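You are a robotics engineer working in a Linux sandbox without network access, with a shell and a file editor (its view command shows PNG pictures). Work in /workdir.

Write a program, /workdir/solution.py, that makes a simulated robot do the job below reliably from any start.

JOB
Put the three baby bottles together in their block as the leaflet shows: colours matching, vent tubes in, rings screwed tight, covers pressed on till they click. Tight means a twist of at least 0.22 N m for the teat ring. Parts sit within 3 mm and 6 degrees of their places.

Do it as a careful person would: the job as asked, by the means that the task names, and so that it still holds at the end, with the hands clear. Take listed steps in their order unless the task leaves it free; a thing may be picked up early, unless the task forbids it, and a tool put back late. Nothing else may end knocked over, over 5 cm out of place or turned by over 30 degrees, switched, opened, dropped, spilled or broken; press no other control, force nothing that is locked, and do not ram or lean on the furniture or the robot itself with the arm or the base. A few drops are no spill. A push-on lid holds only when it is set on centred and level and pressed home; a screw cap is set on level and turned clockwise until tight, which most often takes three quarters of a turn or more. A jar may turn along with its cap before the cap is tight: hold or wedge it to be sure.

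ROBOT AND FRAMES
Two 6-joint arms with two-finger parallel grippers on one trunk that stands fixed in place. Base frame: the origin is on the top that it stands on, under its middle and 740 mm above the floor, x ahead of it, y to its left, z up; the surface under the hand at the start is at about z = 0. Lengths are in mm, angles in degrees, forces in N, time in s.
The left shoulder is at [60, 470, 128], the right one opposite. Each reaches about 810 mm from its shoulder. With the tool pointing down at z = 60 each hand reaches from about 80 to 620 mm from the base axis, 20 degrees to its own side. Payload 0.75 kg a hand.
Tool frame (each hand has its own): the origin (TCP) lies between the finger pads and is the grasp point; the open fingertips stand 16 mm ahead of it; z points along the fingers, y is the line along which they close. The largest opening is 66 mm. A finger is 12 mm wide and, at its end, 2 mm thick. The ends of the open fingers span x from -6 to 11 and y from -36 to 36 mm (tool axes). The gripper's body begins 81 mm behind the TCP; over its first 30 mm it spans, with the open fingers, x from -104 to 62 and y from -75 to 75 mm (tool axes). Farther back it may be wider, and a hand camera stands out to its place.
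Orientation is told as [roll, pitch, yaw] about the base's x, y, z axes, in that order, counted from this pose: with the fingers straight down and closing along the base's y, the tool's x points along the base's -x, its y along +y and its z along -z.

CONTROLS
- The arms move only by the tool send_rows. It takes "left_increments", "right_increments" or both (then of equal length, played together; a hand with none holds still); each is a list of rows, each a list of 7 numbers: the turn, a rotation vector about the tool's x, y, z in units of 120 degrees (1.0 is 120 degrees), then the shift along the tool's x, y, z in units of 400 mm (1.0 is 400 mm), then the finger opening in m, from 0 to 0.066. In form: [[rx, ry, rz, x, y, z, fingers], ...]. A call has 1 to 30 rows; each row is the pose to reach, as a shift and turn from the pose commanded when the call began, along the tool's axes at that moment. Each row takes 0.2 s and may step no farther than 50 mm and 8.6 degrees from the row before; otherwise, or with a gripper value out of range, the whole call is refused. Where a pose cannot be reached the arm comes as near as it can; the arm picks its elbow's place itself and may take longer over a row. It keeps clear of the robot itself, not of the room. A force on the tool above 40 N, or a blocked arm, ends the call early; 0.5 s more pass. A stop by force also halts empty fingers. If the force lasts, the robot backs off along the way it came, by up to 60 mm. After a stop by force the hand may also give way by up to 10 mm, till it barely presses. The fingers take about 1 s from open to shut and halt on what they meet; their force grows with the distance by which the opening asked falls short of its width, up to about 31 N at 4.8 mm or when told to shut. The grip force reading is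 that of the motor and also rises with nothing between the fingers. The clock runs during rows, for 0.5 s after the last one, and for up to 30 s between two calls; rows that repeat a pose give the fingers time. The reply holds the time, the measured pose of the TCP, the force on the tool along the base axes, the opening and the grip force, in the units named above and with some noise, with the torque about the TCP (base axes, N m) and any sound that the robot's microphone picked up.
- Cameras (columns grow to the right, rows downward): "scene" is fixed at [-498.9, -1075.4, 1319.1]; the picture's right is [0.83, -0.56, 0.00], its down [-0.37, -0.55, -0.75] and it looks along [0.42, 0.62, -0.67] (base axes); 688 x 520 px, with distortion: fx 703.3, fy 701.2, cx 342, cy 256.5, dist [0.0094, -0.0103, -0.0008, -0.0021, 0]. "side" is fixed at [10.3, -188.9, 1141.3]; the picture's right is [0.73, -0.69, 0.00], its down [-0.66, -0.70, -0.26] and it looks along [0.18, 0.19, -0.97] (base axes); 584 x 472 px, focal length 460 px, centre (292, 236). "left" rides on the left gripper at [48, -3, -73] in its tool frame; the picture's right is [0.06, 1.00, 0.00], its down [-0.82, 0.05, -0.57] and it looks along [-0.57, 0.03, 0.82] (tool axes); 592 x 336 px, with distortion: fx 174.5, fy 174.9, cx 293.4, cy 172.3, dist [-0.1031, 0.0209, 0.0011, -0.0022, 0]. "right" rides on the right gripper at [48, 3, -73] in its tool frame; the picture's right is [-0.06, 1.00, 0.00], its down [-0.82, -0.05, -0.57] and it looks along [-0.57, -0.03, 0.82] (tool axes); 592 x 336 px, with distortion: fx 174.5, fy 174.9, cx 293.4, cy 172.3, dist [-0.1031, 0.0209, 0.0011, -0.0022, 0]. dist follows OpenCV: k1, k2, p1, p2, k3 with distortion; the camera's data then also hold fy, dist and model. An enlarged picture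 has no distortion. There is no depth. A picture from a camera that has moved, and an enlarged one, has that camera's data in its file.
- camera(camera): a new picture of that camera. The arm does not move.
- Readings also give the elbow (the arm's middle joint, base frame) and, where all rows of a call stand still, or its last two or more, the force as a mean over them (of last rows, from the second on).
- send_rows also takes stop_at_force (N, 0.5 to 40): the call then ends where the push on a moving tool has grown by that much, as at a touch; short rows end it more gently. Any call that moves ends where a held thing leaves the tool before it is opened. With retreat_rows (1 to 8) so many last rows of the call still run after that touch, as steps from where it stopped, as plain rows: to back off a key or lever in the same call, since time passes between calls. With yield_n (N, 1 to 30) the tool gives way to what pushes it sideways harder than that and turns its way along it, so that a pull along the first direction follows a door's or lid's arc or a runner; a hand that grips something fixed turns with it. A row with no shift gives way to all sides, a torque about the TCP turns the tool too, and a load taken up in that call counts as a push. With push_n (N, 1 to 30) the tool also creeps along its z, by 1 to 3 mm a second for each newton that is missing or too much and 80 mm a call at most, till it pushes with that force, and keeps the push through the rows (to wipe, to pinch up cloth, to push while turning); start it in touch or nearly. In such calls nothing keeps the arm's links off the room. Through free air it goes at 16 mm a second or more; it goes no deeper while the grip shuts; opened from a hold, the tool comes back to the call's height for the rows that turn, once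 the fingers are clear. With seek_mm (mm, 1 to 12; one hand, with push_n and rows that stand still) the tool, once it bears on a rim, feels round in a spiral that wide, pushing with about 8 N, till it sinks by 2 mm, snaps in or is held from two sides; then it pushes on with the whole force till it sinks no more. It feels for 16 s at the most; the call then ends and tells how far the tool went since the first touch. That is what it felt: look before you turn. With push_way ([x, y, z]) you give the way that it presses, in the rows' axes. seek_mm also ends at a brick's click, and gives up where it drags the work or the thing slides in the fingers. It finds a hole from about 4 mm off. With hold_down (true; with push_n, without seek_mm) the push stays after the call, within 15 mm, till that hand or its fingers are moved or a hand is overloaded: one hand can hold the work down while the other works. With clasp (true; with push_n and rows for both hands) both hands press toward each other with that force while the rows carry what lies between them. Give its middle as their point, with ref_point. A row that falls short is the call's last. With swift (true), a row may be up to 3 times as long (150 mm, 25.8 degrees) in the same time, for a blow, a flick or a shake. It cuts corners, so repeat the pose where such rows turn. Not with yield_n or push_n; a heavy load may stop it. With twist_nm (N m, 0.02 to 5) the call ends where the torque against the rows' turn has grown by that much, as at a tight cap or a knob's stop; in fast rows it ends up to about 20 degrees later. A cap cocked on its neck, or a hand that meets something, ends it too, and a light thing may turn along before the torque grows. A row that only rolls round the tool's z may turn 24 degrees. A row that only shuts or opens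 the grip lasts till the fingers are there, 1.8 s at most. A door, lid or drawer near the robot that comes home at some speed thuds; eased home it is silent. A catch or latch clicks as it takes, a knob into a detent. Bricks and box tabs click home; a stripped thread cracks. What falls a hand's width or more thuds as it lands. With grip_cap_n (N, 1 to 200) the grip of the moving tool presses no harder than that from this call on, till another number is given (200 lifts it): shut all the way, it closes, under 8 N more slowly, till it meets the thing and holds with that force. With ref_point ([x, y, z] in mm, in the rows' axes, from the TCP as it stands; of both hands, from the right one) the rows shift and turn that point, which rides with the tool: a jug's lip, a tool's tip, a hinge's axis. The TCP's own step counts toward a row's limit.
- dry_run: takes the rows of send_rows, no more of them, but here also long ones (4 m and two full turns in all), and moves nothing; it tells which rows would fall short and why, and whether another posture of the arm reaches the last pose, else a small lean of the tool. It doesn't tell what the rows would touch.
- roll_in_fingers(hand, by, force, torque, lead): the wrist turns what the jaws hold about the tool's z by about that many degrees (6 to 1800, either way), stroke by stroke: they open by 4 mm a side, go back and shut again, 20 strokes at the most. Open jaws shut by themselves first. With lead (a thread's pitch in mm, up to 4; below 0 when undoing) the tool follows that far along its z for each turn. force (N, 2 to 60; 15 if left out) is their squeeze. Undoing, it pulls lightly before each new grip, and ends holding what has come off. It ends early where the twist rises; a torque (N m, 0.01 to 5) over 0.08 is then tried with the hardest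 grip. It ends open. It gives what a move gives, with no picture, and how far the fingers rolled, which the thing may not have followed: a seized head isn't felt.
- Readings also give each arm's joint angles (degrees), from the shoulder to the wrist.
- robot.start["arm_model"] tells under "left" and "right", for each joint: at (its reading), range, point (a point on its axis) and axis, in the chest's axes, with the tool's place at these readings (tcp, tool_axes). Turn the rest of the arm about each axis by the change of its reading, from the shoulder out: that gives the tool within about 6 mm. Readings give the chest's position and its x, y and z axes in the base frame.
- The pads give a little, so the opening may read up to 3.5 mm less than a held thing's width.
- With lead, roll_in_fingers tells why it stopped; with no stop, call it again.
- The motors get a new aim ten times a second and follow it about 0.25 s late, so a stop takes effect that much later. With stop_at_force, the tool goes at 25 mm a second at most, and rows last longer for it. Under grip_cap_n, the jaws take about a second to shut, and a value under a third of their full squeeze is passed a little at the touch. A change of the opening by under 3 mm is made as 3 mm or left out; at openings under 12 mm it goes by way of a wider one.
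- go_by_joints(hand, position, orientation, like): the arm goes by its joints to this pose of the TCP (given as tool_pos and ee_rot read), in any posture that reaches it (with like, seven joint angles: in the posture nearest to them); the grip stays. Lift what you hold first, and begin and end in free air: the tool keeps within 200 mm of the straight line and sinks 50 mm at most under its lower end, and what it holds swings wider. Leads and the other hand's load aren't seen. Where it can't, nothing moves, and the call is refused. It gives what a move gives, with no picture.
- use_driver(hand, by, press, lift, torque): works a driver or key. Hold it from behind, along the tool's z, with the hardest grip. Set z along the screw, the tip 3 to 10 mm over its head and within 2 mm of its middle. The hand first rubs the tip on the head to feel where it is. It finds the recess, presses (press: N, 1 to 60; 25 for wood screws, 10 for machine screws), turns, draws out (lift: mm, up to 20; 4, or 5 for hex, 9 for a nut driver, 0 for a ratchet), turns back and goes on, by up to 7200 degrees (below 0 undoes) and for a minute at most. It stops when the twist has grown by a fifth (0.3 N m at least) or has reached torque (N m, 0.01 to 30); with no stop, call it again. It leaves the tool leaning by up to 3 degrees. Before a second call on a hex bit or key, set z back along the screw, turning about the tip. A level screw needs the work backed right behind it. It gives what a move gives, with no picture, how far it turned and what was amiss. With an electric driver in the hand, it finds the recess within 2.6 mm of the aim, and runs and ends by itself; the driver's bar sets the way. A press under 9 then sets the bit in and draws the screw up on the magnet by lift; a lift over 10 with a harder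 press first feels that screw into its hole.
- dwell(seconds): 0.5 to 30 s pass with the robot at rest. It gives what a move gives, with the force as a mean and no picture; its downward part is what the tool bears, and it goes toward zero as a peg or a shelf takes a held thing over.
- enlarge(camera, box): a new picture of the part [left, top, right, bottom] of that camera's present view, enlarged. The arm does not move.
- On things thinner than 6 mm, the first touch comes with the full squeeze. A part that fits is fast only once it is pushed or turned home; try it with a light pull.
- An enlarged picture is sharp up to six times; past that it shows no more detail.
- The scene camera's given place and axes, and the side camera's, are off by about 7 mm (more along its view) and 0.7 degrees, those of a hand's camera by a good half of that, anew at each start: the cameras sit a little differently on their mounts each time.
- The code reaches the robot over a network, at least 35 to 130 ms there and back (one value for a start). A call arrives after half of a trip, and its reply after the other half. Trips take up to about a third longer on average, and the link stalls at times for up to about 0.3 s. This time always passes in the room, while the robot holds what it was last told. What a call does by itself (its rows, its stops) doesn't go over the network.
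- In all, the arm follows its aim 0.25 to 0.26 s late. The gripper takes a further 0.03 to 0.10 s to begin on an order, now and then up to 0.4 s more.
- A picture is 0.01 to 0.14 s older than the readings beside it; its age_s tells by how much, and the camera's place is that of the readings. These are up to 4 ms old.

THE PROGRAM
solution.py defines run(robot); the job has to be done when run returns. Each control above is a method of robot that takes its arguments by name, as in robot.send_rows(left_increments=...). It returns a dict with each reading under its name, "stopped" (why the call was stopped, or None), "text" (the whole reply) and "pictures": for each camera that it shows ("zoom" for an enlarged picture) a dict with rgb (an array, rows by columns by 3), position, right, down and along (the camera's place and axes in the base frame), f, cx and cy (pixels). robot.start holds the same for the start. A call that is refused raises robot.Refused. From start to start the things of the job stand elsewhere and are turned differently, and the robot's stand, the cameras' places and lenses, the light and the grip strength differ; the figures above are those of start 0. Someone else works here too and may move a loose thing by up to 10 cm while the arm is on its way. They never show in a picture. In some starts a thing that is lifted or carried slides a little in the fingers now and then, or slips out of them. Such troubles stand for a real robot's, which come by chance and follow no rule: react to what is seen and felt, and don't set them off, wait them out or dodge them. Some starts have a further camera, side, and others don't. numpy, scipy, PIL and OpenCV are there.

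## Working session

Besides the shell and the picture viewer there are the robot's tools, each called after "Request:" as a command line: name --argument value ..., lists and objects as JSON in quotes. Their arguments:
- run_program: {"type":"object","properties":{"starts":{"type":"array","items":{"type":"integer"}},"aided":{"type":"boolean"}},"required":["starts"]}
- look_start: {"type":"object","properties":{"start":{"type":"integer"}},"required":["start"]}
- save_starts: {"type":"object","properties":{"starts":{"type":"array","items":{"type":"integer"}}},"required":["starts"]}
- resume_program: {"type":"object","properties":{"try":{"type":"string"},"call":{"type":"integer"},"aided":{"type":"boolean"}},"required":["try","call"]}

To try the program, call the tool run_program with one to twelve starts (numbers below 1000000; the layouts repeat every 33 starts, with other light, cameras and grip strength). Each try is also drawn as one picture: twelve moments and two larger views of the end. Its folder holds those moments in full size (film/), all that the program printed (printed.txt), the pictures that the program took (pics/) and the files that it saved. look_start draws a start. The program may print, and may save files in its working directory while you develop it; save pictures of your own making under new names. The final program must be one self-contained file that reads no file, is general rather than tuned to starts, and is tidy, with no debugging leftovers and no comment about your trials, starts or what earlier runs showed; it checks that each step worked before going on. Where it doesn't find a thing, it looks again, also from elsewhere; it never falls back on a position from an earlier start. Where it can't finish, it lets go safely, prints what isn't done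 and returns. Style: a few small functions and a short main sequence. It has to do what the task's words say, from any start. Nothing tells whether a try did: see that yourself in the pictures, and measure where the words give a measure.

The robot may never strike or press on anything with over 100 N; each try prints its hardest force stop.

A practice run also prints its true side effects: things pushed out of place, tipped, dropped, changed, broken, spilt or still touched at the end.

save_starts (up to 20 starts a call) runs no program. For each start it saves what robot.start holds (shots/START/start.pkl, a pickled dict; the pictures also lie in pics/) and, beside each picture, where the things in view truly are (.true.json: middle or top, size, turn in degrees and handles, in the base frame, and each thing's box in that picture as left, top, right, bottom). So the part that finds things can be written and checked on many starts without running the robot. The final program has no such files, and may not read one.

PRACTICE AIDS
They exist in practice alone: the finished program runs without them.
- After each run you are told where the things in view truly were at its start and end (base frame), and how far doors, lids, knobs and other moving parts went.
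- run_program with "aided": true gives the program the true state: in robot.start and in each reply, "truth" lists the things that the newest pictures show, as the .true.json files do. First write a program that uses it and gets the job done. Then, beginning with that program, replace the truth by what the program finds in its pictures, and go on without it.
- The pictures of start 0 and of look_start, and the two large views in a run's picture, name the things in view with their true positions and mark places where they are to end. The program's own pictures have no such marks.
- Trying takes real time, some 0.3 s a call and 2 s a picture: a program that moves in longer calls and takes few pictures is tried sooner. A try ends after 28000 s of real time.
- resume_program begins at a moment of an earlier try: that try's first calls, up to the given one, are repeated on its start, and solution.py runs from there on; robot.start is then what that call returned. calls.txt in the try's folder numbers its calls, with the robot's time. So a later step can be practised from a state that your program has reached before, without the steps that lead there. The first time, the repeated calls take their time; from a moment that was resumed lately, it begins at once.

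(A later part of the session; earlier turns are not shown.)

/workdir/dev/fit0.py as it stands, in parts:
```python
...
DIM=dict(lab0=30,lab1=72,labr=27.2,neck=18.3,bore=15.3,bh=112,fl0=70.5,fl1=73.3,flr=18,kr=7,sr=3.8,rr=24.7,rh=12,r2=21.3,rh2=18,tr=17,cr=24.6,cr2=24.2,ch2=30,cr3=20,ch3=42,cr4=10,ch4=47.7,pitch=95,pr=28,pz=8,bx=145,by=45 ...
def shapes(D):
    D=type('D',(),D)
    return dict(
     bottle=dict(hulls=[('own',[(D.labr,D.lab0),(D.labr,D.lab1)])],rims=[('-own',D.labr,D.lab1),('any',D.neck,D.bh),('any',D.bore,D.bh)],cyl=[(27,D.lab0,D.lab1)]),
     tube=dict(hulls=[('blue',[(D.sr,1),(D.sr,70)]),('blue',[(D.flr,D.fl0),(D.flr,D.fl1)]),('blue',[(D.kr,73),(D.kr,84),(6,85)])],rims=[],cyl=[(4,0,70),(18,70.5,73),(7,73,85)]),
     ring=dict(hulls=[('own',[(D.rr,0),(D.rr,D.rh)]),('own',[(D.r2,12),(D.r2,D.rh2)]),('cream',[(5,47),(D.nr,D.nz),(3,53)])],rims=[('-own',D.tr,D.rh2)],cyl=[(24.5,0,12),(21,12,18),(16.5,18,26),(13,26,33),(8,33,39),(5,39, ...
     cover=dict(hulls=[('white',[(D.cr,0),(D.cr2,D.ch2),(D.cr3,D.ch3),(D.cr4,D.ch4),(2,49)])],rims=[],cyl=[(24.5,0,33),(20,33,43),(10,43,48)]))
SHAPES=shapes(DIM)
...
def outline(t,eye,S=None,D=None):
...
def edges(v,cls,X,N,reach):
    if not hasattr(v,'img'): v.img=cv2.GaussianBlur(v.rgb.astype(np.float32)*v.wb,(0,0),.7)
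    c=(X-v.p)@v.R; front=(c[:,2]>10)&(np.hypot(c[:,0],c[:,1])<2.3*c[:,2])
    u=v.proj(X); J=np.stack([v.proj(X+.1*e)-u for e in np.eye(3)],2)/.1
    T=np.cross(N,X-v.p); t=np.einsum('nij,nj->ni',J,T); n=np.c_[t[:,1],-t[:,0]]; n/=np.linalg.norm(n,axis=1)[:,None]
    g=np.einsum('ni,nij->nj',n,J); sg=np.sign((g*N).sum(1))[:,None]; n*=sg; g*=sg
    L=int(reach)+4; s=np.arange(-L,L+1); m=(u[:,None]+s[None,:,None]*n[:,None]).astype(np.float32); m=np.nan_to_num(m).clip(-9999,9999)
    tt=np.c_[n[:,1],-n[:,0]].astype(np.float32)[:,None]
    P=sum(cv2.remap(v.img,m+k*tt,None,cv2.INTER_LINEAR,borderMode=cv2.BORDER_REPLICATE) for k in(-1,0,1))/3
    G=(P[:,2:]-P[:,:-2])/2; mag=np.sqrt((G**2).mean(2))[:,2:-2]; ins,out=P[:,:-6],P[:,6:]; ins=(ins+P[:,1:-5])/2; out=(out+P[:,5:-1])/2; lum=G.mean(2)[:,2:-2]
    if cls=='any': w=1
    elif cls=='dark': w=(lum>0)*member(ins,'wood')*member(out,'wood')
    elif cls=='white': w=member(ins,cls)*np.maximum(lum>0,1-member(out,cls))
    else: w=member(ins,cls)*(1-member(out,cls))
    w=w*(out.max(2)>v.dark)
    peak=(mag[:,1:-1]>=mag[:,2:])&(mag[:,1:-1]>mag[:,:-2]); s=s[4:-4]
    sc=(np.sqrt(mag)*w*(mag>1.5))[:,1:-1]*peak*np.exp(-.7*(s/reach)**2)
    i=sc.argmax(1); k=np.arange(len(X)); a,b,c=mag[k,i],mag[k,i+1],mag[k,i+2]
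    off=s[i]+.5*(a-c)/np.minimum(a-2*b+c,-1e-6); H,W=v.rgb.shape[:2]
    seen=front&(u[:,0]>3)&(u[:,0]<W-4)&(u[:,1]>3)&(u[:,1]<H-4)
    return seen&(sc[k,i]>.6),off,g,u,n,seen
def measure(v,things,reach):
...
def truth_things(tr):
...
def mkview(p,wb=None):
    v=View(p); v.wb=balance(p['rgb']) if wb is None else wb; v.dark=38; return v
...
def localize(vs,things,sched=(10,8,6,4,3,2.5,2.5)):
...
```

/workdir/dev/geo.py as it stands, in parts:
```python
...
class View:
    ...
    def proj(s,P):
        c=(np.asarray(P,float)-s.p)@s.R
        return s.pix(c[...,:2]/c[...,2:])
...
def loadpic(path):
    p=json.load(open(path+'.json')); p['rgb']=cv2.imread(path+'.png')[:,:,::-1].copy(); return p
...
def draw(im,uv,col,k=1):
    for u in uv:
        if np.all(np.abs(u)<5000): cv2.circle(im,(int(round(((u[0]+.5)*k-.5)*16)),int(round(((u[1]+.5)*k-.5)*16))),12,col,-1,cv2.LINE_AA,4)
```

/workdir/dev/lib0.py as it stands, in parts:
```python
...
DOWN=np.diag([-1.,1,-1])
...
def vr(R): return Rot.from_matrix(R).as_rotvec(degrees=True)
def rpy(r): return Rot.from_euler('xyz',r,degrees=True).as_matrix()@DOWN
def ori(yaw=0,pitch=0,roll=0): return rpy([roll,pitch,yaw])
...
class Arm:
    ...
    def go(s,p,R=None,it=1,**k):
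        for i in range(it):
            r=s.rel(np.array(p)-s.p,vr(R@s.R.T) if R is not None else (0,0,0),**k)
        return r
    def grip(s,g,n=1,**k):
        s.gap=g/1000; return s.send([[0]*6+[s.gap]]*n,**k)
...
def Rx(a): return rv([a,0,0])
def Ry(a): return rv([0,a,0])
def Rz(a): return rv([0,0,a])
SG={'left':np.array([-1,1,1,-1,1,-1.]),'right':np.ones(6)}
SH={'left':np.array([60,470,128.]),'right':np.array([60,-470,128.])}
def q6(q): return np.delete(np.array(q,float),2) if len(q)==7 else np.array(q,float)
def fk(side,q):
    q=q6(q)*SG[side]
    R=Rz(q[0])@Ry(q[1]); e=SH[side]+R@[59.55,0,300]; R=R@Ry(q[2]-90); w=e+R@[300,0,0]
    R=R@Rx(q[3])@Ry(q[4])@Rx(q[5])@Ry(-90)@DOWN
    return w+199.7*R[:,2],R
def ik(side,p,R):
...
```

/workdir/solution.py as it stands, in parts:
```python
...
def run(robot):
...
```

```bash
cd /workdir; sed -i "s/np.maximum(lum>0,1-member(out,cls))/np.maximum(lum<0,1-member(out,cls))/" dev/fit0.py
cat > dev/ba.py <<'E'
import fit0
from fit0 import *
import scipy.sparse as sp, scipy.sparse.linalg as sl
looks=[]; worlds=[]
for run in('005_start4','005_start5','005_start23','006_start4','003_start4'):
    if run[:3]=='005':
        st,data,LOG=pickle.load(open(f'runs/{run}/data.pkl','rb')); worlds.append(truth_things(st['truth'])); w=len(worlds)-1
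        L=[(d['pic'],[d['zoom']],d) for d in data]
    elif run[:3]=='006':
        st,data,LOG=pickle.load(open(f'runs/{run}/data.pkl','rb')); w=0; L=[(d['pic'],d['zs'],d) for d in data if 'tag' not in d][3:]
    else: w=0; L=[(loadpic('runs/003_start4/pics/000_scene'),[loadpic(f'runs/003_start4/pics/{i:03d}_zoom') for i in(6,7,9,10)],None)]
    for pic,zs,d in L:
        v=mkview(pic); vs=[v]+[mkview(z,v.wb) for z in zs]; p0,R0=v.p.copy(),v.R.copy()
        for u in vs: u.c=u.c-.5
        r=localize(vs if run[:3]=='005' else vs[:1],worlds[w],(10,7,4,3))
        if r and r[4]>(200 if run[:3]=='005' else 60):
            for u in vs: u.p,u.R=v.p,v.R
            looks.append(dict(vs=vs,w=w,run=run,d=d,p0=p0,R0=R0))
print(len(looks))
names=[k for k in DIM if k not in('pz','bh','bx','bz')]; extra=['fx','fy','zx','zy','b_col','b_white','b_dark','b_wood']; ex=np.zeros(len(extra)); D0=dict(DIM)
no=len(worlds)*13*3; nl=len(looks)*6; N=nl+no+len(names)+len(extra); xo=np.zeros(no)
for it in range(5):
    rows=[];R=[];W=[]
    alt=[{**DIM,k:DIM[k]+.05} for k in names]; altS=[shapes(a) for a in alt]
    for li,l in enumerate(looks):
        T=worlds[l['w']]; cache={}
        for vi,v in enumerate(l['vs']):
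            for m in measure(v,T,2.5 if v.f[0]<400 or it>1 else 7):
                t=T[m['j']]; J=np.zeros((len(m['X']),N),np.float32); g=m['g']
                J[:,li*6:li*6+6]=-np.c_[g,np.cross(m['X']-v.p,g)*np.pi/180]; o=nl+(l['w']*13+m['j'])*3
                J[:,o:o+2]=g[:,:2]
                if t.kind=='block': J[:,o+2]=np.cross(m['X']-t.p,g)[:,2]*np.pi/180
                for k,n in enumerate(names):
                    if (n in('pitch','pr','by')) if t.kind=='block' else altS[k][t.kind]!=fit0.SHAPES[t.kind]:
                        if (m['j'],k) not in cache: cache[m['j'],k]=outline(t,v.p,altS[k],alt[k])
                        X2=cache[m['j'],k][m['i']][1]
                        if len(X2)==len(m['ok']):
                            dd=((X2[m['ok']]-m['X'])*g).sum(1)/.05; J[:,nl+no+k]=np.where(np.abs(dd)<2*np.linalg.norm(g,axis=1),dd,0)
                e=N-len(extra); J[:,e+2*(vi>0):e+2*(vi>0)+2]=m['n']*(l['d'] is not None)
                J[:,e+4+{'white':1,'dark':2,'wood':3}.get(m['cls'],0)]=m['cls']!='any'
                rows.append(sp.csr_matrix(J)); R.append(m['off']-J[:,e:]@ex)
    J=sp.vstack(rows).tocsr().astype(float); r=np.concatenate(R)
    pr=np.r_[np.tile([30,30,30,9,9,9],len(looks)),np.full(no,.3),np.full(len(names),1.5),.01,.01,.5,.5,[.5]*4]; cur=np.r_[np.zeros(nl),xo,[DIM[k]-D0[k] for k in names],ex]; d=np.zeros(N)
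    for k in range(4):
        e=r-J@d; w=1/(1+(e/.7)**2)**2*.3; H=(J.T@sp.diags(w)@J).toarray()+np.diag(1/pr**2); d=np.linalg.solve(H,J.T@(w*r)-cur/pr**2)
    for li,l in enumerate(looks):
        p=l['vs'][0].p+d[li*6:li*6+3]; Rr=rv(d[li*6+3:li*6+6])@l['vs'][0].R; l['H']=H[li*6:li*6+6,li*6:li*6+6]
        for v in l['vs']: v.p,v.R=p,Rr
    for w,T in enumerate(worlds):
        for j,t in enumerate(T):
            o=nl+(w*13+j)*3; t.p[:2]+=d[o:o+2]; t.R=Rz(d[o+2])@t.R
    xo+=d[nl:nl+no]; ex+=d[-len(extra):]
    for k,n in enumerate(names): DIM[n]+=d[nl+no+k]
    fit0.SHAPES=shapes(DIM)
    print(it,len(r),np.median(np.abs(e)).round(3),dict(zip(extra,ex.round(2).tolist())),flush=True)
print({k:round(float(v),1) for k,v in DIM.items()}); print(np.abs(xo).max())
out={}
for l in looks:
    if l['run'][:3]=='005':
        v=l['vs'][0]; out.setdefault(l['run'],[]).append(dict(side=l['d']['side'],x=np.r_[v.p-l['p0'],vr(v.R@l['R0'].T)],H=l['H'],n=999,e=0,r=l['d']['r'],p0=l['p0'],R0=l['R0'],p=v.p,R=v.R))
pickle.dump(out,open('v/cal1.pkl','wb'))
E
time python3 dev/ba.py 2>&1 | tail -20; python3 dev/cal2.py
```

```text
141
0 88375 0.261 {'fx': 0.0, 'fy': 0.0, 'zx': -0.01, 'zy': 0.1, 'b_col': -0.11, 'b_white': -0.23, 'b_dark': -0.3, 'b_wood': -0.12}
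1 85083 0.239 {'fx': 0.0, 'fy': 0.0, 'zx': -0.01, 'zy': 0.12, 'b_col': -0.09, 'b_white': -0.25, 'b_dark': -0.4, 'b_wood': -0.11}
2 85946 0.229 {'fx': 0.0, 'fy': 0.0, 'zx': -0.02, 'zy': 0.14, 'b_col': -0.08, 'b_white': -0.24, 'b_dark': -0.49, 'b_wood': -0.11}
3 87020 0.219 {'fx': 0.0, 'fy': 0.0, 'zx': -0.02, 'zy': 0.14, 'b_col': -0.1, 'b_white': -0.24, 'b_dark': -0.58, 'b_wood': -0.1}
4 87437 0.218 {'fx': 0.0, 'fy': 0.0, 'zx': -0.02, 'zy': 0.15, 'b_col': -0.09, 'b_white': -0.24, 'b_dark': -0.64, 'b_wood': -0.11}
{'lab0': 29.4, 'lab1': 70.5, 'labr': 26.9, 'neck': 18.5, 'bore': 15.7, 'bh': 112.0, 'fl0': 72.3, 'fl1': 73.1, 'flr': 18.1, 'kr': 7.2, 'sr': 3.8, 'rr': 25.1, 'rh': 11.4, 'r2': 25.0, 'rh2': 9.9, 'tr': 17.0, 'cr': 24.6, 'cr2': 24.8, 'ch2': 28.0, 'cr3': 21.6, 'ch3': 40.3, 'cr4': 12.1, 'ch4': 48.6, 'pitch': 94.8, 'pr': 29.0, 'pz': 8.0, 'bx': 145.0, 'by': 45.1, 'bz': 30.0, 'nr': 6.0, 'nz': 49.3}
0.4510421557280063
005_start4 left 22 mean x [ 1.8 -0.5 -0.3 -1.8  0.3 -0.2] sd [1.8 2.  3.5 0.5 0.5 0.4]
   0 res [0.9  0.8  1.26 0.08 0.15 0.09] [ 0.5 -0.6  0.3 -1.8 -1.1  0.5 -0.6  2.6  2.7 -0.2  0.   0.3]
   1 res [0.96 0.8  1.21 0.09 0.13 0.08] [ 0.5 -0.6  1.1 -1.8 -1.3  0.5 -0.6  2.7  2.  -0.2  0.   0.3  0.  -0.6 -1.7  0.1]
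   2 res [0.81 0.52 1.4  0.08 0.1  0.04] [ 0.7 -0.4  1.8 -1.6 -1.6  0.9 -0.2  3.7  3.6 -0.1 -0.   0.1  0.1 -1.  -1.   1.1 -2.2 -2.2  3.8 -0.3  0.1]
005_start4 right 24 mean x [ 4.2 -9.8 11.5 -1.   1.9  2.9] sd [4.3 2.5 2.8 0.8 0.6 0.4]
   0 res [2.55 1.76 0.81 0.22 0.51 0.11] [-1.4  0.2 -0.6  1.4  2.3 -3.4  3.2 -1.6 -9.1  0.2 -0.1 -1.1]
   1 res [2.47 1.94 0.69 0.25 0.48 0.1 ] [-1.4  0.6 -1.2  1.4  2.3 -3.4  3.4 -1.8 -9.6  0.1 -0.2 -1.1 -0.2  0.5 -1.2 -0.4]
   2 res [0.57 0.41 0.31 0.06 0.15 0.03] [ -0.5  -0.    0.1   1.5   2.   -2.9   4.   -0.9 -10.2   0.3  -0.2  -0.7   0.    0.1   0.5  -0.    8.4  -1.5   1.7   0.1   0.1]
005_start5 left 24 mean x [ 4.5  1.6  2.7  1.   0.9 -0.3] sd [1.6 1.5 0.8 0.2 0.2 0.2]
   0 res [1.56 0.68 0.82 0.11 0.26 0.05] [ 0.2  0.4 -0.8 -0.1  1.4  0.7 -2.   2.8 -0.5 -0.1  0.4 -0.3]
   1 res [1.44 0.67 0.66 0.09 0.29 0.05] [ 0.2  0.9 -1.1 -0.1  1.4  0.7 -1.4  2.9 -0.8 -0.1  0.3 -0.2 -0.3  0.2  0.1 -0.3]
   2 res [0.57 0.31 0.24 0.07 0.08 0.03] [ 0.  -0.4  0.2  0.1  1.3  0.4 -0.8  2.7 -0.  -0.2  0.3 -0.1  0.1 -0.5  0.6  0.7  2.7 -2.1  1.2  0.1  0.5]
005_start5 right 22 mean x [ 3.1 -6.1  6.1 -0.4  1.7  0.1] sd [2.7 1.7 1.6 0.4 0.3 0.2]
   0 res [3.78 1.32 1.09 0.14 0.66 0.13] [-0.9 -0.2 -0.2  0.9  1.3 -0.9  2.1 -0.6 -3.6 -0.1  0.3 -0.1]
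   1 res [3.38 1.61 0.85 0.2  0.57 0.13] [-0.9  0.3  0.1  0.9  1.3 -0.9  2.5 -0.9 -3.8 -0.1  0.2 -0.1 -0.3 -0.4 -0.3  0.8]
   2 res [0.53 0.39 0.38 0.1  0.09 0.03] [-0.3 -0.3  0.5  0.8  1.  -0.4  2.8 -0.3 -2.  -0.1  0.2 -0.1 -0.  -0.2  1.4  1.   5.5 -0.6  3.7  0.2  0.4]
005_start23 left 22 mean x [ 3.6  2.   0.6 -1.5  0.2 -1.7] sd [2.4 2.6 2.8 0.3 0.8 0.3]
   0 res [0.55 0.74 0.72 0.07 0.13 0.07] [ 0.4 -0.6  0.7 -1.3 -1.   2.1 -1.9  3.1  0.2  0.  -0.2  0.2]
   1 res [0.57 0.83 0.71 0.1  0.09 0.08] [ 0.4 -0.9  1.5 -1.3 -1.1  2.1 -2.2  3.1  0.1  0.  -0.1  0.2  0.2 -0.7  0.4  0.2]
   2 res [0.34 0.37 0.58 0.06 0.08 0.05] [ 0.4 -0.2  0.3 -1.2 -1.3  1.9 -3.2  2.5  1.1 -0.1 -0.1  0.3  0.   0.1  0.2 -0.2 -2.5  2.8  2.1 -0.1  0.2]
005_start23 right 23 mean x [-1.8 -0.5  4.4  2.   1.9 -1.8] sd [1.9 2.2 2.2 0.4 0.5 0.3]
   0 res [1.28 0.57 0.81 0.14 0.26 0.06] [-0.9 -0.7  0.5  2.6 -0.5  0.6  1.   1.  -2.4 -0.   0.   0.2]
   1 res [1.24 0.63 0.62 0.15 0.23 0.06] [-0.9 -0.9  0.9  2.6 -0.6  0.6  0.8  1.1 -2.2 -0.   0.1  0.2  0.1 -0.4  0.3  0.2]
   2 res [0.53 0.38 0.26 0.09 0.07 0.03] [-0.8 -0.4  0.3  2.5 -0.8  0.8  0.5  1.7 -1.2  0.1  0.1  0.1  0.1 -0.   0.4  0.2 -0.9 -2.2  2.6  0.2  0.3]
real	4m3.806s
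user	3m55.011s
sys	0m2.336s
```

```bash
cd /workdir; stat -c '%y %n' runs/005_*/data.pkl runs/005_*/solution.py runs/004*/solution.py; python3 - <<'E'
import sys; sys.path.insert(0,'dev')
from geo import *
np.set_printoptions(precision=2)
M={'left':[],'right':[]}; ims={'left':[],'right':[]}
for s in range(33):
    st=pickle.load(open(f'shots/{s}/start.pkl','rb'))
    for side in M:
        v=View(st['pictures'][side]); p=np.array(st[side+'_tool_pos']); R=rpy(st[side+'_ee_rot'])
        M[side].append(np.r_[R.T@(v.p-p),vr(R.T@v.R),v.f,v.c,v.d[:2]]); ims[side].append(v.rgb)
for side in M: print(side,np.mean(M[side],0),np.std(M[side],0))
E
cat > solution.py <<'E'
import sys; sys.path.insert(0,'/workdir/dev')
from geo import *
def run(robot):
    A={s:Arm(robot,s) for s in('left','right')}
    data=[]
    for side,a in A.items():
        sg=np.sign(SH[side][1])
        a.go((a.p[0]-20,a.p[1],280),a.R)
        a.go((330,470*sg,280),ori(0))
        a.go((260,470*sg,200),ori(0,20),it=2)
        for g in(66,50,36,22,12):
            a.grip(g,3)
            data.append(dict(side=side,r=a.r,pic=robot.camera(camera=side)['pictures'][side],zoom=robot.enlarge(camera=side,box=[196,100,396,213])['pictures']['zoom']))
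    pickle.dump((robot.start,data,LOG),open('data.pkl','wb'))
E
```

```text
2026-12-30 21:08:38.814395311 +0000 runs/005_start23/data.pkl
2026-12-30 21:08:13.930394401 +0000 runs/005_start4/data.pkl
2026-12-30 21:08:31.734395052 +0000 runs/005_start5/data.pkl
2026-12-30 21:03:59.923596881 +0000 runs/005_start23/solution.py
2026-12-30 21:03:59.137199377 +0000 runs/005_start4/solution.py
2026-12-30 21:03:59.600853660 +0000 runs/005_start5/solution.py
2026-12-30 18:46:42.676954569 +0000 runs/004_start4/solution.py
left [ 47.51  -2.93 -72.91 -28.08 -26.44  83.61 174.5  174.9  293.4  172.3   -0.1    0.02] [1.02 1.15 0.12 0.07 0.07 0.05 0.   0.   0.   0.   0.   0.  ]
right [ 47.7    2.82 -72.42 -26.87 -28.52  90.19 174.5  174.9  293.4  172.3   -0.1    0.02] [0.42 0.34 0.24 0.07 0.08 0.06 0.   0.   0.   0.   0.   0.  ]
```

Request:
run_program --starts '[23]'

```text
start 23: the program ran to its end; ended at 29 s after 38 calls; force stops 0; side effects: none; picture: runs/007_start23/film.png
truly, at the start (base frame, mm): bottle block middle [264.0, -22.0, 15.0], turned -21.0 degrees; vented bottle middle [317.0, 403.0, 56.0], turned -173.0 degrees; vent tube middle [434.0, 421.0, 43.0], turned -123.0 degrees; vented bottle middle [225.0, 185.0, 56.0], turned 72.0 degrees; vent tube middle [473.0, 268.0, 43.0], turned 118.0 degrees; vented bottle middle [290.0, 292.0, 56.0], turned 12.0 degrees; vent tube middle [192.0, 283.0, 43.0], turned 59.0 degrees; teat ring middle [107.0, -268.0, 27.0], turned -108.0 degrees; teat cover middle [266.0, -213.0, 25.0], turned -134.0 degrees; teat ring middle [386.0, -333.0, 27.0], turned -162.0 degrees; teat cover middle [379.0, -214.0, 25.0], turned -169.0 degrees; teat ring middle [220.0, -394.0, 27.0], turned 86.0 degrees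; teat cover middle [514.0, -292.0, 25.0], turned 84.0 degrees; tube stand middle [405.0, 280.0, 42.0], turned -90.0 degrees; bottle leaflet middle [607.0, 3.0, 133.0], turned -100.0 degrees
truly, at the end (base frame, mm): bottle block middle [264.0, -22.0, 15.0], turned -21.0 degrees; vented bottle middle [317.0, 403.0, 56.0], turned -173.0 degrees; vent tube middle [434.0, 421.0, 43.0], turned -123.0 degrees; vented bottle middle [225.0, 185.0, 56.0], turned 72.0 degrees; vent tube middle [473.0, 268.0, 43.0], turned 118.0 degrees; vented bottle middle [290.0, 292.0, 56.0], turned 12.0 degrees; vent tube middle [192.0, 283.0, 43.0], turned 59.0 degrees; teat ring middle [107.0, -268.0, 27.0], turned -108.0 degrees; teat cover middle [266.0, -213.0, 25.0], turned -134.0 degrees; teat ring middle [386.0, -333.0, 27.0], turned -162.0 degrees; teat cover middle [379.0, -214.0, 25.0], turned -169.0 degrees; teat ring middle [220.0, -394.0, 27.0], turned 86.0 degrees; teat cover middle [514.0, -292.0, 25.0], turned 84.0 degrees; tube stand middle [405.0, 280.0, 42.0], turned -90.0 degrees
```

```bash
cd /workdir; python3 - <<'E'
import sys; sys.path.insert(0,'dev')
from geo import *
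for s in range(33):
    st=pickle.load(open(f'shots/{s}/start.pkl','rb')); o=[]
    for side in('left','right'):
        v=View(st['pictures'][side]); p=np.array(st[side+'_tool_pos']); R=rpy(st[side+'_ee_rot']); o.append(R.T@(v.p-p))
    if s<3 or np.abs(np.abs(o)-[47.7,3,72.7]).max()>.8: print(s,o)
st,data,LOG=pickle.load(open('runs/007_start23/data.pkl','rb'))
g=lambda im:(255*(im[:,:,::-1]/255)**.6).astype(np.uint8)
a=np.hstack([g(data[i]['zoom']['rgb'])[:334] for i in(0,2,4)]); b=np.hstack([g(data[i]['pic']['rgb']) for i in(0,2,4)])
cv2.imwrite('v/a.png',np.vstack([a,b]))
print([d['r'][d['side']+'_finger_gap'] for d in data])
E
```

```text
0 [array([ 45.7,  -2. , -73.1]), array([ 47.3,   2.5, -72.1])]
1 [array([ 47.2,  -4.6, -72.9]), array([ 48.2,   2.6, -72.3])]
2 [array([ 49. ,  -4.3, -73.1]), array([ 48.3,   3. , -72.2])]
3 [array([ 47. ,  -1.3, -72.8]), array([ 47.2,   3. , -72.6])]
4 [array([ 48.3,  -1.5, -72.8]), array([ 46.8,   3. , -71.5])]
5 [array([ 47.2,  -2. , -72.9]), array([ 47.4,   2.8, -72.6])]
6 [array([ 46. ,  -2.3, -73. ]), array([ 47.4,   2.3, -72.4])]
7 [array([ 48. ,  -4.1, -72.8]), array([ 48.2,   2.8, -72.4])]
8 [array([ 46.1,  -2.1, -72.7]), array([ 47.4,   2.5, -72.5])]
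9 [array([ 46.3,  -3.6, -72.8]), array([ 47.7,   2.3, -72.4])]
10 [array([ 47.8,  -1.1, -72.9]), array([ 47. ,   3.3, -72.6])]
11 [array([ 48.7,  -4.4, -72.8]), array([ 48.3,   3.1, -72.4])]
12 [array([ 48.3,  -1.5, -72.9]), array([ 47.1,   3.5, -72.2])]
13 [array([ 48.7,  -2.4, -73.1]), array([ 47.2,   3.4, -72.6])]
14 [array([ 47.6,  -4.8, -73. ]), array([ 48.1,   2.7, -72.4])]
16 [array([ 46.6,  -3.2, -72.8]), array([ 47.7,   2.6, -72.4])]
17 [array([ 46.9,  -3.8, -72.9]), array([ 47.8,   2.4, -72.6])]
18 [array([ 47.6,  -4.3, -72.9]), array([ 48.2,   2.7, -72.5])]
19 [array([ 48.1,  -1.6, -72.9]), array([ 47.3,   3.3, -72.6])]
20 [array([ 49. ,  -3.5, -73. ]), array([ 48.1,   3. , -72.3])]
21 [array([ 49.6,  -2.5, -73. ]), array([ 47.5,   3.4, -72.7])]
22 [array([ 47.2,  -3.9, -72.9]), array([ 47.9,   2.7, -72.7])]
23 [array([ 47.8,  -4.5, -72.8]), array([ 48.3,   2.8, -72.3])]
24 [array([ 46.6,  -1.9, -73. ]), array([ 47.8,   2.6, -72.3])]
25 [array([ 48.1,  -2. , -73. ]), array([ 47.5,   2.9, -72.5])]
26 [array([ 48.7,  -2.2, -73. ]), array([ 47.7,   3.4, -72.9])]
27 [array([ 46.2,  -2.2, -73. ]), array([ 47.4,   2.9, -72.8])]
28 [array([ 46.9,  -4. , -73. ]), array([ 48.1,   2.6, -72.3])]
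29 [array([ 46.8,  -3.7, -72.9]), array([ 48. ,   2.3, -72.5])]
30 [array([ 46.2,  -2.1, -72.8]), array([ 47.4,   2.8, -72.3])]
31 [array([ 49.2,  -4.1, -72.6]), array([ 48.3,   2.6, -72.4])]
32 [array([ 47.1,  -1.4, -72.9]), array([ 47.7,   3.1, -72.4])]
[66.0, 49.9, 36.1, 22.1, 12.0, 66.0, 49.9, 36.1, 22.1, 12.0]
```

View /workdir/v/a.png

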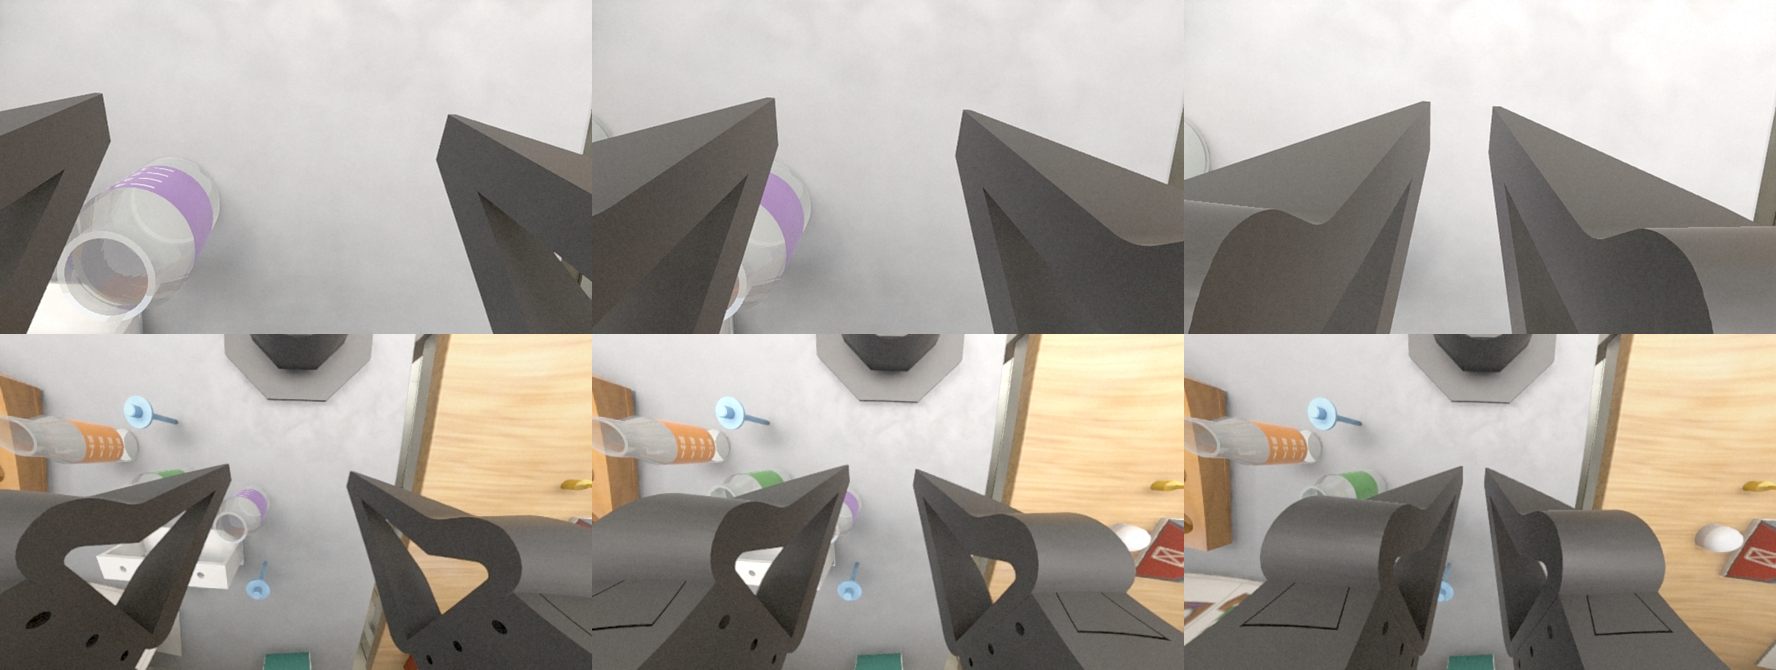

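```bash
cd /workdir; cat > dev/fing.py <<'E'
from fit0 import *
np.set_printoptions(precision=2)
def toolview(p,r,side):
    v=mkview(p); v.c=v.c-.5; P=np.array(r[side+'_tool_pos']); R=rpy(r[side+'_ee_rot']); v.p=R.T@(v.p-P); v.R=R.T@v.R; v.p0,v.R0=v.p.copy(),v.R.copy(); v.gap=r[side+'_finger_gap']; v.dark=0; return v
st,data,LOG=pickle.load(open('runs/007_start23/data.pkl','rb'))
groups=[[toolview(d[k],d['r'],side) for d in data if d['side']==side for k in('pic','zoom')] for side in('left','right')]
for s in range(33):
    st=pickle.load(open(f'shots/{s}/start.pkl','rb'))
    for side in('left','right'): groups.append([toolview(st['pictures'][side],st,side)])
# params: P1 x,y ; A end x,y (z=-20) ; P2 x,y ; C end x,y (z=-50); tip z
F=np.array([6,1.5,16,17,-3,0,-16,0,16.])
def pts(F,gap):
    P1=np.array([F[0],F[1],F[8]]);A=np.array([F[2],F[3],-14]);P2=np.array([F[4],F[5],F[8]]);C=np.array([F[6],F[7],-45]);B=np.array([F[0],F[5],F[8]])
    X=[];N=[]
    for a,b,n,m in((P1,A,(1,.3,.3),14),(B,P2,(0,-1,.3),4),(P2,C,(-.3,-1,0),16)):
        t=np.linspace(.15,.85,m) if m==4 else np.linspace(.08,1,m)
        X.append(a+t[:,None]*(b-a)+[0,gap/2,0]); N.append(np.tile(np.r_[b-a,n],(m,1)))
    X=np.vstack(X);N=np.vstack(N); return np.vstack([X,X*[1,-1,1]]),np.vstack([N,N*[1,-1,1,1,-1,1]])
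def find(v,X,N,reach):
    T,n=N[:,:3],N[:,3:]; Nn=np.cross(T,X-v.p); Nn/=np.linalg.norm(Nn,axis=1)[:,None]; Nn*=np.sign((Nn*n).sum(1))[:,None]
    return edges(v,'finger',X,Nn,reach)
import fit0
src=open('dev/fit0.py').read()
mount=np.zeros((len(groups),6))
for it,reach in enumerate((16,14,12,9,7,5,4,3,2.5,2.5,2,2)):
    Js=[];rs=[];N=len(groups)*6+9
    for gi,G in enumerate(groups):
        for v in G:
            v.p=v.p0+mount[gi,:3]; v.R=rv(mount[gi,3:])@v.R0; X,Nn=pts(F,v.gap)
            ok,off,g,u,n,_=find(v,X,Nn,reach*(2 if v.f[0]>200 else 1)); J=np.zeros((len(X),N)); J[:,gi*6:gi*6+6]=-np.c_[g,np.cross(X-v.p,g)*np.pi/180]
            for k in range(9): J[:,-9+k]=((pts(F+np.eye(9)[k],v.gap)[0]-X)*g).sum(1)
            Js.append(J[ok]); rs.append(off[ok])
    J=np.vstack(Js);r=np.concatenate(rs); pr=np.r_[np.tile([2.5,2.5,2.5,.3,.3,.3],len(groups)),[20]*9]; cur=np.r_[mount.ravel(),np.zeros(9)]; d=np.zeros(N)
    for k in range(6):
        e=r-J@d; w=1/(1+(e/max(reach/4,.5))**2)**2*(.02 if reach>6 else 1); H=J.T@(J*w[:,None])+np.diag(1/pr**2); d=np.linalg.solve(H,J.T@(w*r)-cur/pr**2)
    mount+=d[:-9].reshape(-1,6); F+=d[-9:]
    if it%3==2: print(len(r),np.median(np.abs(e)).round(2),F)
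print(np.sqrt(np.diag(np.linalg.inv(H)))[-9:],np.sqrt(np.diag(np.linalg.inv(H)))[12:18])
print('mean',mount[2::2].mean(0),mount[3::2].mean(0),'sd',mount[2::2].std(0),mount[3::2].std(0))
for s in(4,5,23): print(s,mount[2+2*s],mount[3+2*s])
print(mount[:2])
ims=[]
for v in(groups[0][0],groups[0][5],groups[11][0]):
    im=v.rgb[:335,:,::-1].copy(); draw(im,v.proj(pts(F,v.gap)[0]),(0,0,255)); ims.append(im[:334])
cv2.imwrite('v/a.png',np.hstack(ims))
E
sed -i "s/    if cls=='any': w=1/    if cls=='any': w=1\n    elif cls=='finger': w=(lum>0)*np.clip((100-ins.max(2))\/20,0,1)*np.clip((out.mean(2)+5)\/(ins.mean(2)+5)-1.3,0,1)/" dev/fit0.py; python3 dev/fing.py
```

```text
5586 0.45 [  8.36   0.71  14.28  14.03  -1.8   -0.12 -23.19   5.76  15.71]
5181 0.12 [  8.24   1.55  14.25  14.55  -1.66  -0.09 -23.56   6.    15.75]
5189 0.1 [  8.11   1.82  14.2   14.71  -1.71  -0.09 -23.51   5.94  15.93]
5182 0.1 [  8.1    1.88  14.21  14.68  -1.69  -0.1  -23.45   5.91  15.93]
[0.35 0.48 0.34 0.42 0.32 0.05 0.39 0.11 0.35] [0.4  0.39 0.52 0.2  0.24 0.16]
mean [-0.45  0.16  0.96 -0.05  0.   -0.02] [ 0.54  0.41 -0.87  0.03 -0.01  0.04] sd [2.08 2.34 2.57 0.1  0.07 0.16] [2.13 1.93 2.88 0.11 0.07 0.15]
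4 [-1.49  1.85  1.88 -0.14 -0.06 -0.08] [-0.12  1.82 -1.22  0.06 -0.05 -0.06]
5 [-0.65  1.93 -0.95 -0.11  0.04 -0.16] [ 2.76 -0.33 -3.97 -0.04  0.06  0.19]
23 [-3.06  3.57  0.39 -0.09 -0.02 -0.14] [ 0.05  1.25 -2.36 -0.03  0.01  0.1 ]
[[-3.22  3.47  0.31 -0.2  -0.   -0.3 ]
 [ 0.19  1.68 -3.09  0.12  0.26  0.38]]
```

```bash
cd /workdir; cat > solution.py <<'E'
import sys; sys.path.insert(0,'/workdir/dev')
from geo import *
def run(robot):
    rng=np.random.default_rng(2); C={}; Q={}; log=[]
    for side in SH:
        p=np.array([350,SH[side][1],260]); r=robot.go_by_joints(hand=side,position=p.tolist(),orientation=[0,0,0]); C[side]=(p,ori()); Q[side]=ik(side,p,ori())
    def to(Qn,hold,tag):
        n=1
        for s in SH:
            p,R=fk(s,Qn[s]); n=max(n,int(np.linalg.norm(p-C[s][0])/25+1),int(np.abs(Qn[s]-Q[s]).max()/4+1))
        rows={}
        for s in SH:
            p0,R0=C[s]; rr=[]
            for i in range(1,n+1):
                p,R=fk(s,Q[s]+(Qn[s]-Q[s])*i/n); rr.append([*(vr(R0.T@R)/120).tolist(),*(R0.T@(p-p0)/400).tolist(),.066])
            rows[s+'_increments']=rr+rr[-1:]*hold; C[s]=(p,R); Q[s]=Qn[s].copy()
        r=robot.send_rows(**rows); log.append((tag,{s:Q[s].copy() for s in SH},r))
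        if r['stopped']: print(r['stopped'])
    for k in range(10):
        Qn={}
        for s in SH:
            while 1:
                rad=rng.uniform(230,560); az=rng.uniform(-15,5) if rad>420 else rng.uniform(-40,5); az*=np.sign(SH[s][1]); q=ik(s,SH[s]+Rz(az)@[rad,0,rng.uniform(60,130)],Rz(az)@Ry(rng.uniform(-30,0))@Rz(rng.uniform(-30,30))@DOWN)
                if q is not None and q[2]>25 and q[4]<118: break
            Qn[s]=q
        to(Qn,0,'big'); to(Qn,2,'wait')
        for j in range(3):
            to({s:Q[s]+rng.choice([-1,1],6)*rng.uniform(1.5,3,6) for s in SH},0,'mid')
        to(Q,2,'wait')
        for j in range(5):
            to({s:Q[s]+rng.normal(size=6)*.4 for s in SH},0,'small')
    pickle.dump(log,open('data.pkl','wb'))
E
```

```text
(no output)
```

Request:
run_program --starts '[23,26]'

```text
start 23: the program ran to its end; ended at 133 s after 112 calls; force stops 0; side effects: none; picture: runs/008_start23/film.png
truly, at the start (base frame, mm): bottle block middle [264.0, -22.0, 15.0], turned -21.0 degrees; vented bottle middle [317.0, 403.0, 56.0], turned -173.0 degrees; vent tube middle [434.0, 421.0, 43.0], turned -123.0 degrees; vented bottle middle [225.0, 185.0, 56.0], turned 72.0 degrees; vent tube middle [473.0, 268.0, 43.0], turned 118.0 degrees; vented bottle middle [290.0, 292.0, 56.0], turned 12.0 degrees; vent tube middle [192.0, 283.0, 43.0], turned 59.0 degrees; teat ring middle [107.0, -268.0, 27.0], turned -108.0 degrees; teat cover middle [266.0, -213.0, 25.0], turned -134.0 degrees; teat ring middle [386.0, -333.0, 27.0], turned -162.0 degrees; teat cover middle [379.0, -214.0, 25.0], turned -169.0 degrees; teat ring middle [220.0, -394.0, 27.0], turned 86.0 degrees; teat cover middle [514.0, -292.0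, 25.0], turned 84.0 degrees; tube stand middle [405.0, 280.0, 42.0], turned -90.0 degrees; bottle leaflet middle [607.0, 3.0, 133.0], turned -100.0 degrees
truly, at the end (base frame, mm): bottle block middle [264.0, -22.0, 15.0], turned -21.0 degrees; vented bottle middle [317.0, 403.0, 56.0], turned -173.0 degrees; vent tube middle [434.0, 421.0, 43.0], turned -123.0 degrees; vented bottle middle [225.0, 185.0, 56.0], turned 72.0 degrees; vent tube middle [473.0, 268.0, 43.0], turned 118.0 degrees; vented bottle middle [290.0, 292.0, 56.0], turned 12.0 degrees; vent tube middle [192.0, 283.0, 43.0], turned 59.0 degrees; teat ring middle [107.0, -268.0, 27.0], turned -108.0 degrees; teat cover middle [266.0, -213.0, 25.0], turned -134.0 degrees; teat ring middle [386.0, -333.0, 27.0], turned -162.0 degrees; teat cover middle [379.0, -214.0, 25.0], turned -169.0 degrees; teat ring middle [220.0, -394.0, 27.0], turned 86.0 degrees; teat cover middle [514.0, -292.0, 25.0], turned 84.0 degrees; tube stand middle [405.0, 280.0, 42.0], turned -90.0 degrees; spare teats box middle [725.0, 470.0, 75.0], turned -83.0 degrees; bottle leaflet middle [607.0, 3.0, 133.0], turned -100.0 degrees

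start 26: the program ran to its end; ended at 121 s after 112 calls; force stops 0; side effects: none; picture: runs/008_start26/film.png
truly, at the start (base frame, mm): bottle block middle [239.0, -97.0, 15.0], turned -85.0 degrees; vented bottle middle [220.0, 208.0, 56.0], turned 162.0 degrees; vent tube middle [367.0, 40.0, 43.0], turned 170.0 degrees; vented bottle middle [88.0, 283.0, 56.0], turned -118.0 degrees; vent tube middle [304.0, 206.0, 43.0], turned 15.0 degrees; vented bottle middle [111.0, 117.0, 56.0], turned 140.0 degrees; vent tube middle [135.0, -35.0, 43.0], turned 103.0 degrees; teat ring middle [221.0, -537.0, 27.0], turned 81.0 degrees; teat cover middle [352.0, -103.0, 25.0], turned 62.0 degrees; teat ring middle [283.0, -662.0, 27.0], turned 163.0 degrees; teat cover middle [388.0, -459.0, 25.0], turned -34.0 degrees; teat ring middle [105.0, -314.0, 27.0], turned -51.0 degrees; teat cover middle [262.0, -397.0, 25.0], turned 22.0 degrees; spare teats box middle [675.0, 370.0, 75.0], turned -83.0 degrees; tube stand middle [355.0, 180.0, 42.0], turned -90.0 degrees
truly, at the end (base frame, mm): bottle block middle [239.0, -97.0, 15.0], turned -85.0 degrees; vented bottle middle [220.0, 208.0, 56.0], turned 162.0 degrees; vent tube middle [367.0, 40.0, 43.0], turned 170.0 degrees; vented bottle middle [88.0, 283.0, 56.0], turned -118.0 degrees; vent tube middle [304.0, 206.0, 43.0], turned 15.0 degrees; vented bottle middle [111.0, 117.0, 56.0], turned 140.0 degrees; vent tube middle [135.0, -35.0, 43.0], turned 103.0 degrees; teat ring middle [221.0, -537.0, 27.0], turned 81.0 degrees; teat cover middle [352.0, -103.0, 25.0], turned 62.0 degrees; teat ring middle [283.0, -662.0, 27.0], turned 163.0 degrees; teat cover middle [388.0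, -459.0, 25.0], turned -34.0 degrees; teat ring middle [105.0, -314.0, 27.0], turned -51.0 degrees; teat cover middle [262.0, -397.0, 25.0], turned 22.0 degrees; tube stand middle [355.0, 180.0, 42.0], turned -90.0 degrees; spare teats box middle [675.0, 370.0, 75.0], turned -83.0 degrees; bottle leaflet middle [562.0, -104.0, 133.0], turned -97.0 degrees
```

```bash
cd /workdir; cat >> dev/lib0.py <<'E'
def axes(side,q):
    q=q6(q)*SG[side]; R=Rz(q[0]); A=[(SH[side],np.array([0,0,1.])),(SH[side],R[:,1])]; R=R@Ry(q[1]); e=SH[side]+R@[59.55,0,300]; A.append((e,R[:,1])); R=R@Ry(q[2]-90); w=e+R@[300,0,0]
    A.append((w,R[:,0])); R=R@Rx(q[3]); A.append((w,R[:,1])); R=R@Ry(q[4]); A.append((w,R[:,0])); return A
E
cat > dev/fric.py <<'E'
from geo import *
np.set_printoptions(precision=2)
for run in('008_start23','008_start26'):
  log=pickle.load(open(f'runs/{run}/data.pkl','rb'))
  for s in SH:
    tag=np.array([l[0] for l in log]); Qc=np.array([l[1][s] for l in log])*SG[s]; Q=np.array([ik(s,l[2][s+'_tool_pos'],rpy(l[2][s+'_ee_rot'])) for l in log])*SG[s]
    tau=[];G=[]
    for l in log:
        r=l[2]; p=np.array(r[s+'_tool_pos']); F=np.array(r[s+'_wrist_force']); T=np.array(r[s+'_torque']); A=axes(s,r[s+'_joint angles']); z=rpy(r[s+'_ee_rot'])[:,2]
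        tau.append([w@(np.cross(p-a,F)/1000+T) for a,w in A]); G.append([np.cross(p-z*130-a,[0,0,-1])@w/300 for a,w in A])
    tau=np.array(tau);G=np.array(G); E=Qc-Q; dq=np.vstack([np.zeros(6),np.diff(Q,axis=0)])
    print(run,s)
    for j in range(6):
        m=np.isin(tag,['mid'])&(np.abs(dq[:,j])>.3); sg=np.sign(dq[m,j]); X=np.c_[sg,G[m,j],sg*np.abs(G[m,j])]
        c=np.linalg.lstsq(X,E[m,j],rcond=None)[0]; c2=np.linalg.lstsq(X[:,:2],E[m,j],rcond=None)[0]
        X3=np.c_[tau[:,j],G[:,j]]; c3=np.linalg.lstsq(X3,E[:,j],rcond=None)[0]
        mb=(tag=='big')&(np.abs(dq[:,j])>3); ms=(tag=='small')&(np.abs(dq[:,j])>.12)
        f=lambda m:(E[m,j]-c2[1]*G[m,j])*np.sign(dq[m,j])
        print('  j',j,'dead,sag',c2,'res %.2f'%np.std(E[m,j]-X[:,:2]@c2),'| load',c,'%.2f'%np.std(E[m,j]-X@c),'| tau',c3,'res %.2f'%np.std(E[:,j]-X3@c3),'| big %.2f %.2f small %.2f %.2f n%d'%(f(mb).mean(),f(mb).std(),f(ms).mean(),f(ms).std(),ms.sum()),'creep %.2f'%np.abs(dq[tag=='wait',j]).mean())
E
python3 dev/fric.py 2>/dev/null
```

```text
008_start23 left
  j 0 dead,sag [0.2 0. ] res 0.10 | load [0.2 0.  0. ] 0.10 | tau [-0.37  0.  ] res 0.21 | big 0.24 0.13 small 0.26 0.13 n19 creep 0.03
  j 1 dead,sag [ 0.53 -0.6 ] res 0.22 | load [-0.27 -0.62  0.62] 0.14 | tau [-0.04 -0.58] res 0.55 | big 0.65 0.19 small 0.57 0.22 n16 creep 0.09
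  j 2 dead,sag [ 0.55 -0.65] res 0.21 | load [ 1.19 -0.65 -0.62] 0.21 | tau [-0.2  -0.61] res 0.25 | big 0.84 0.12 small 0.28 0.19 n24 creep 0.15
  j 3 dead,sag [ 0.2  -1.53] res 0.12 | load [ 0.19 -0.22  1.83] 0.12 | tau [-0.17 -2.54] res 0.19 | big 0.11 0.09 small 0.10 0.17 n26 creep 0.06
  j 4 dead,sag [ 0.12 -1.38] res 0.16 | load [ 0.09 -1.3   0.58] 0.16 | tau [ 0.03 -2.41] res 0.20 | big 0.30 0.20 small -0.01 0.18 n30 creep 0.14
  j 5 dead,sag [  0.27 196.75] res 0.16 | load [  0.24 121.64 221.8 ] 0.15 | tau [ -2.88 192.79] res 0.19 | big 0.30 0.18 small 0.15 0.22 n29 creep 0.06
008_start23 right
  j 0 dead,sag [0.25 0.  ] res 0.12 | load [0.25 0.   0.  ] 0.12 | tau [-0.64  0.  ] res 0.21 | big 0.34 0.13 small 0.24 0.10 n21 creep 0.05
  j 1 dead,sag [ 0.51 -0.59] res 0.18 | load [-0.13 -0.56  0.59] 0.12 | tau [-0.14 -0.45] res 0.41 | big 0.42 0.16 small 0.40 0.15 n20 creep 0.07
  j 2 dead,sag [ 0.59 -0.63] res 0.18 | load [-0.13 -0.63  0.68] 0.17 | tau [-0.22 -0.62] res 0.24 | big 0.58 0.22 small 0.45 0.18 n15 creep 0.13
  j 3 dead,sag [ 0.21 -0.48] res 0.15 | load [0.2  0.68 2.05] 0.15 | tau [-0.36 -2.88] res 0.19 | big -0.05 0.19 small 0.05 0.21 n32 creep 0.09
  j 4 dead,sag [ 0.15 -1.47] res 0.16 | load [ 0.17 -1.48 -0.17] 0.16 | tau [ 0.01 -1.74] res 0.19 | big 0.12 0.20 small 0.05 0.15 n36 creep 0.09
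  j 5 dead,sag [ 0.27 93.11] res 0.22 | load [  0.23 158.83 211.64] 0.21 | tau [-2.69 -6.55] res 0.23 | big 0.31 0.22 small 0.09 0.21 n33 creep 0.11
008_start26 left
  j 0 dead,sag [0.28 0.  ] res 0.16 | load [0.28 0.   0.  ] 0.16 | tau [-0.5  0. ] res 0.24 | big 0.22 0.18 small 0.28 0.12 n15 creep 0.03
  j 1 dead,sag [ 0.62 -0.57] res 0.19 | load [ 0.08 -0.57  0.42] 0.14 | tau [-0.11 -0.5 ] res 0.55 | big 0.66 0.14 small 0.50 0.22 n13 creep 0.05
  j 2 dead,sag [ 0.43 -0.73] res 0.36 | load [ 2.82 -0.74 -2.31] 0.35 | tau [-0.17 -0.71] res 0.34 | big 0.71 0.20 small 0.22 0.35 n24 creep 0.10
  j 3 dead,sag [ 0.15 -2.68] res 0.11 | load [ 0.17 -4.68 -2.7 ] 0.11 | tau [-0.27 -3.55] res 0.17 | big 0.22 0.10 small 0.06 0.15 n25 creep 0.07
  j 4 dead,sag [ 0.18 -1.34] res 0.23 | load [ 0.13 -1.2   0.97] 0.23 | tau [ 0.02 -2.42] res 0.24 | big 0.27 0.17 small -0.05 0.15 n33 creep 0.08
  j 5 dead,sag [ 0.29 77.67] res 0.19 | load [  0.27 118.88 168.52] 0.19 | tau [-2.95 90.47] res 0.24 | big 0.32 0.24 small 0.19 0.23 n26 creep 0.08
008_start26 right
  j 0 dead,sag [0.2 0. ] res 0.11 | load [0.2 0.  0. ] 0.11 | tau [-0.47  0.  ] res 0.21 | big 0.23 0.15 small 0.25 0.16 n21 creep 0.03
  j 1 dead,sag [ 0.48 -0.63] res 0.21 | load [-0.13 -0.61  0.57] 0.16 | tau [-0.19 -0.44] res 0.40 | big 0.42 0.14 small 0.50 0.18 n20 creep 0.09
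  j 2 dead,sag [ 0.45 -0.63] res 0.20 | load [ 0.03 -0.62  0.4 ] 0.20 | tau [-0.18 -0.64] res 0.22 | big 0.40 0.14 small 0.36 0.21 n18 creep 0.08
  j 3 dead,sag [ 0.12 -5.69] res 0.16 | load [ 0.09 -1.24  7.28] 0.15 | tau [-0.17 -2.16] res 0.19 | big 0.05 0.08 small 0.08 0.18 n34 creep 0.06
  j 4 dead,sag [ 0.16 -0.91] res 0.17 | load [ 0.19 -0.94 -0.35] 0.17 | tau [-0.02 -1.07] res 0.21 | big 0.11 0.18 small 0.07 0.23 n36 creep 0.08
  j 5 dead,sag [ 0.38 31.44] res 0.21 | load [  0.34  20.25 163.09] 0.20 | tau [-3.26 16.85] res 0.22 | big 0.48 0.23 small 0.16 0.23 n31 creep 0.10
```

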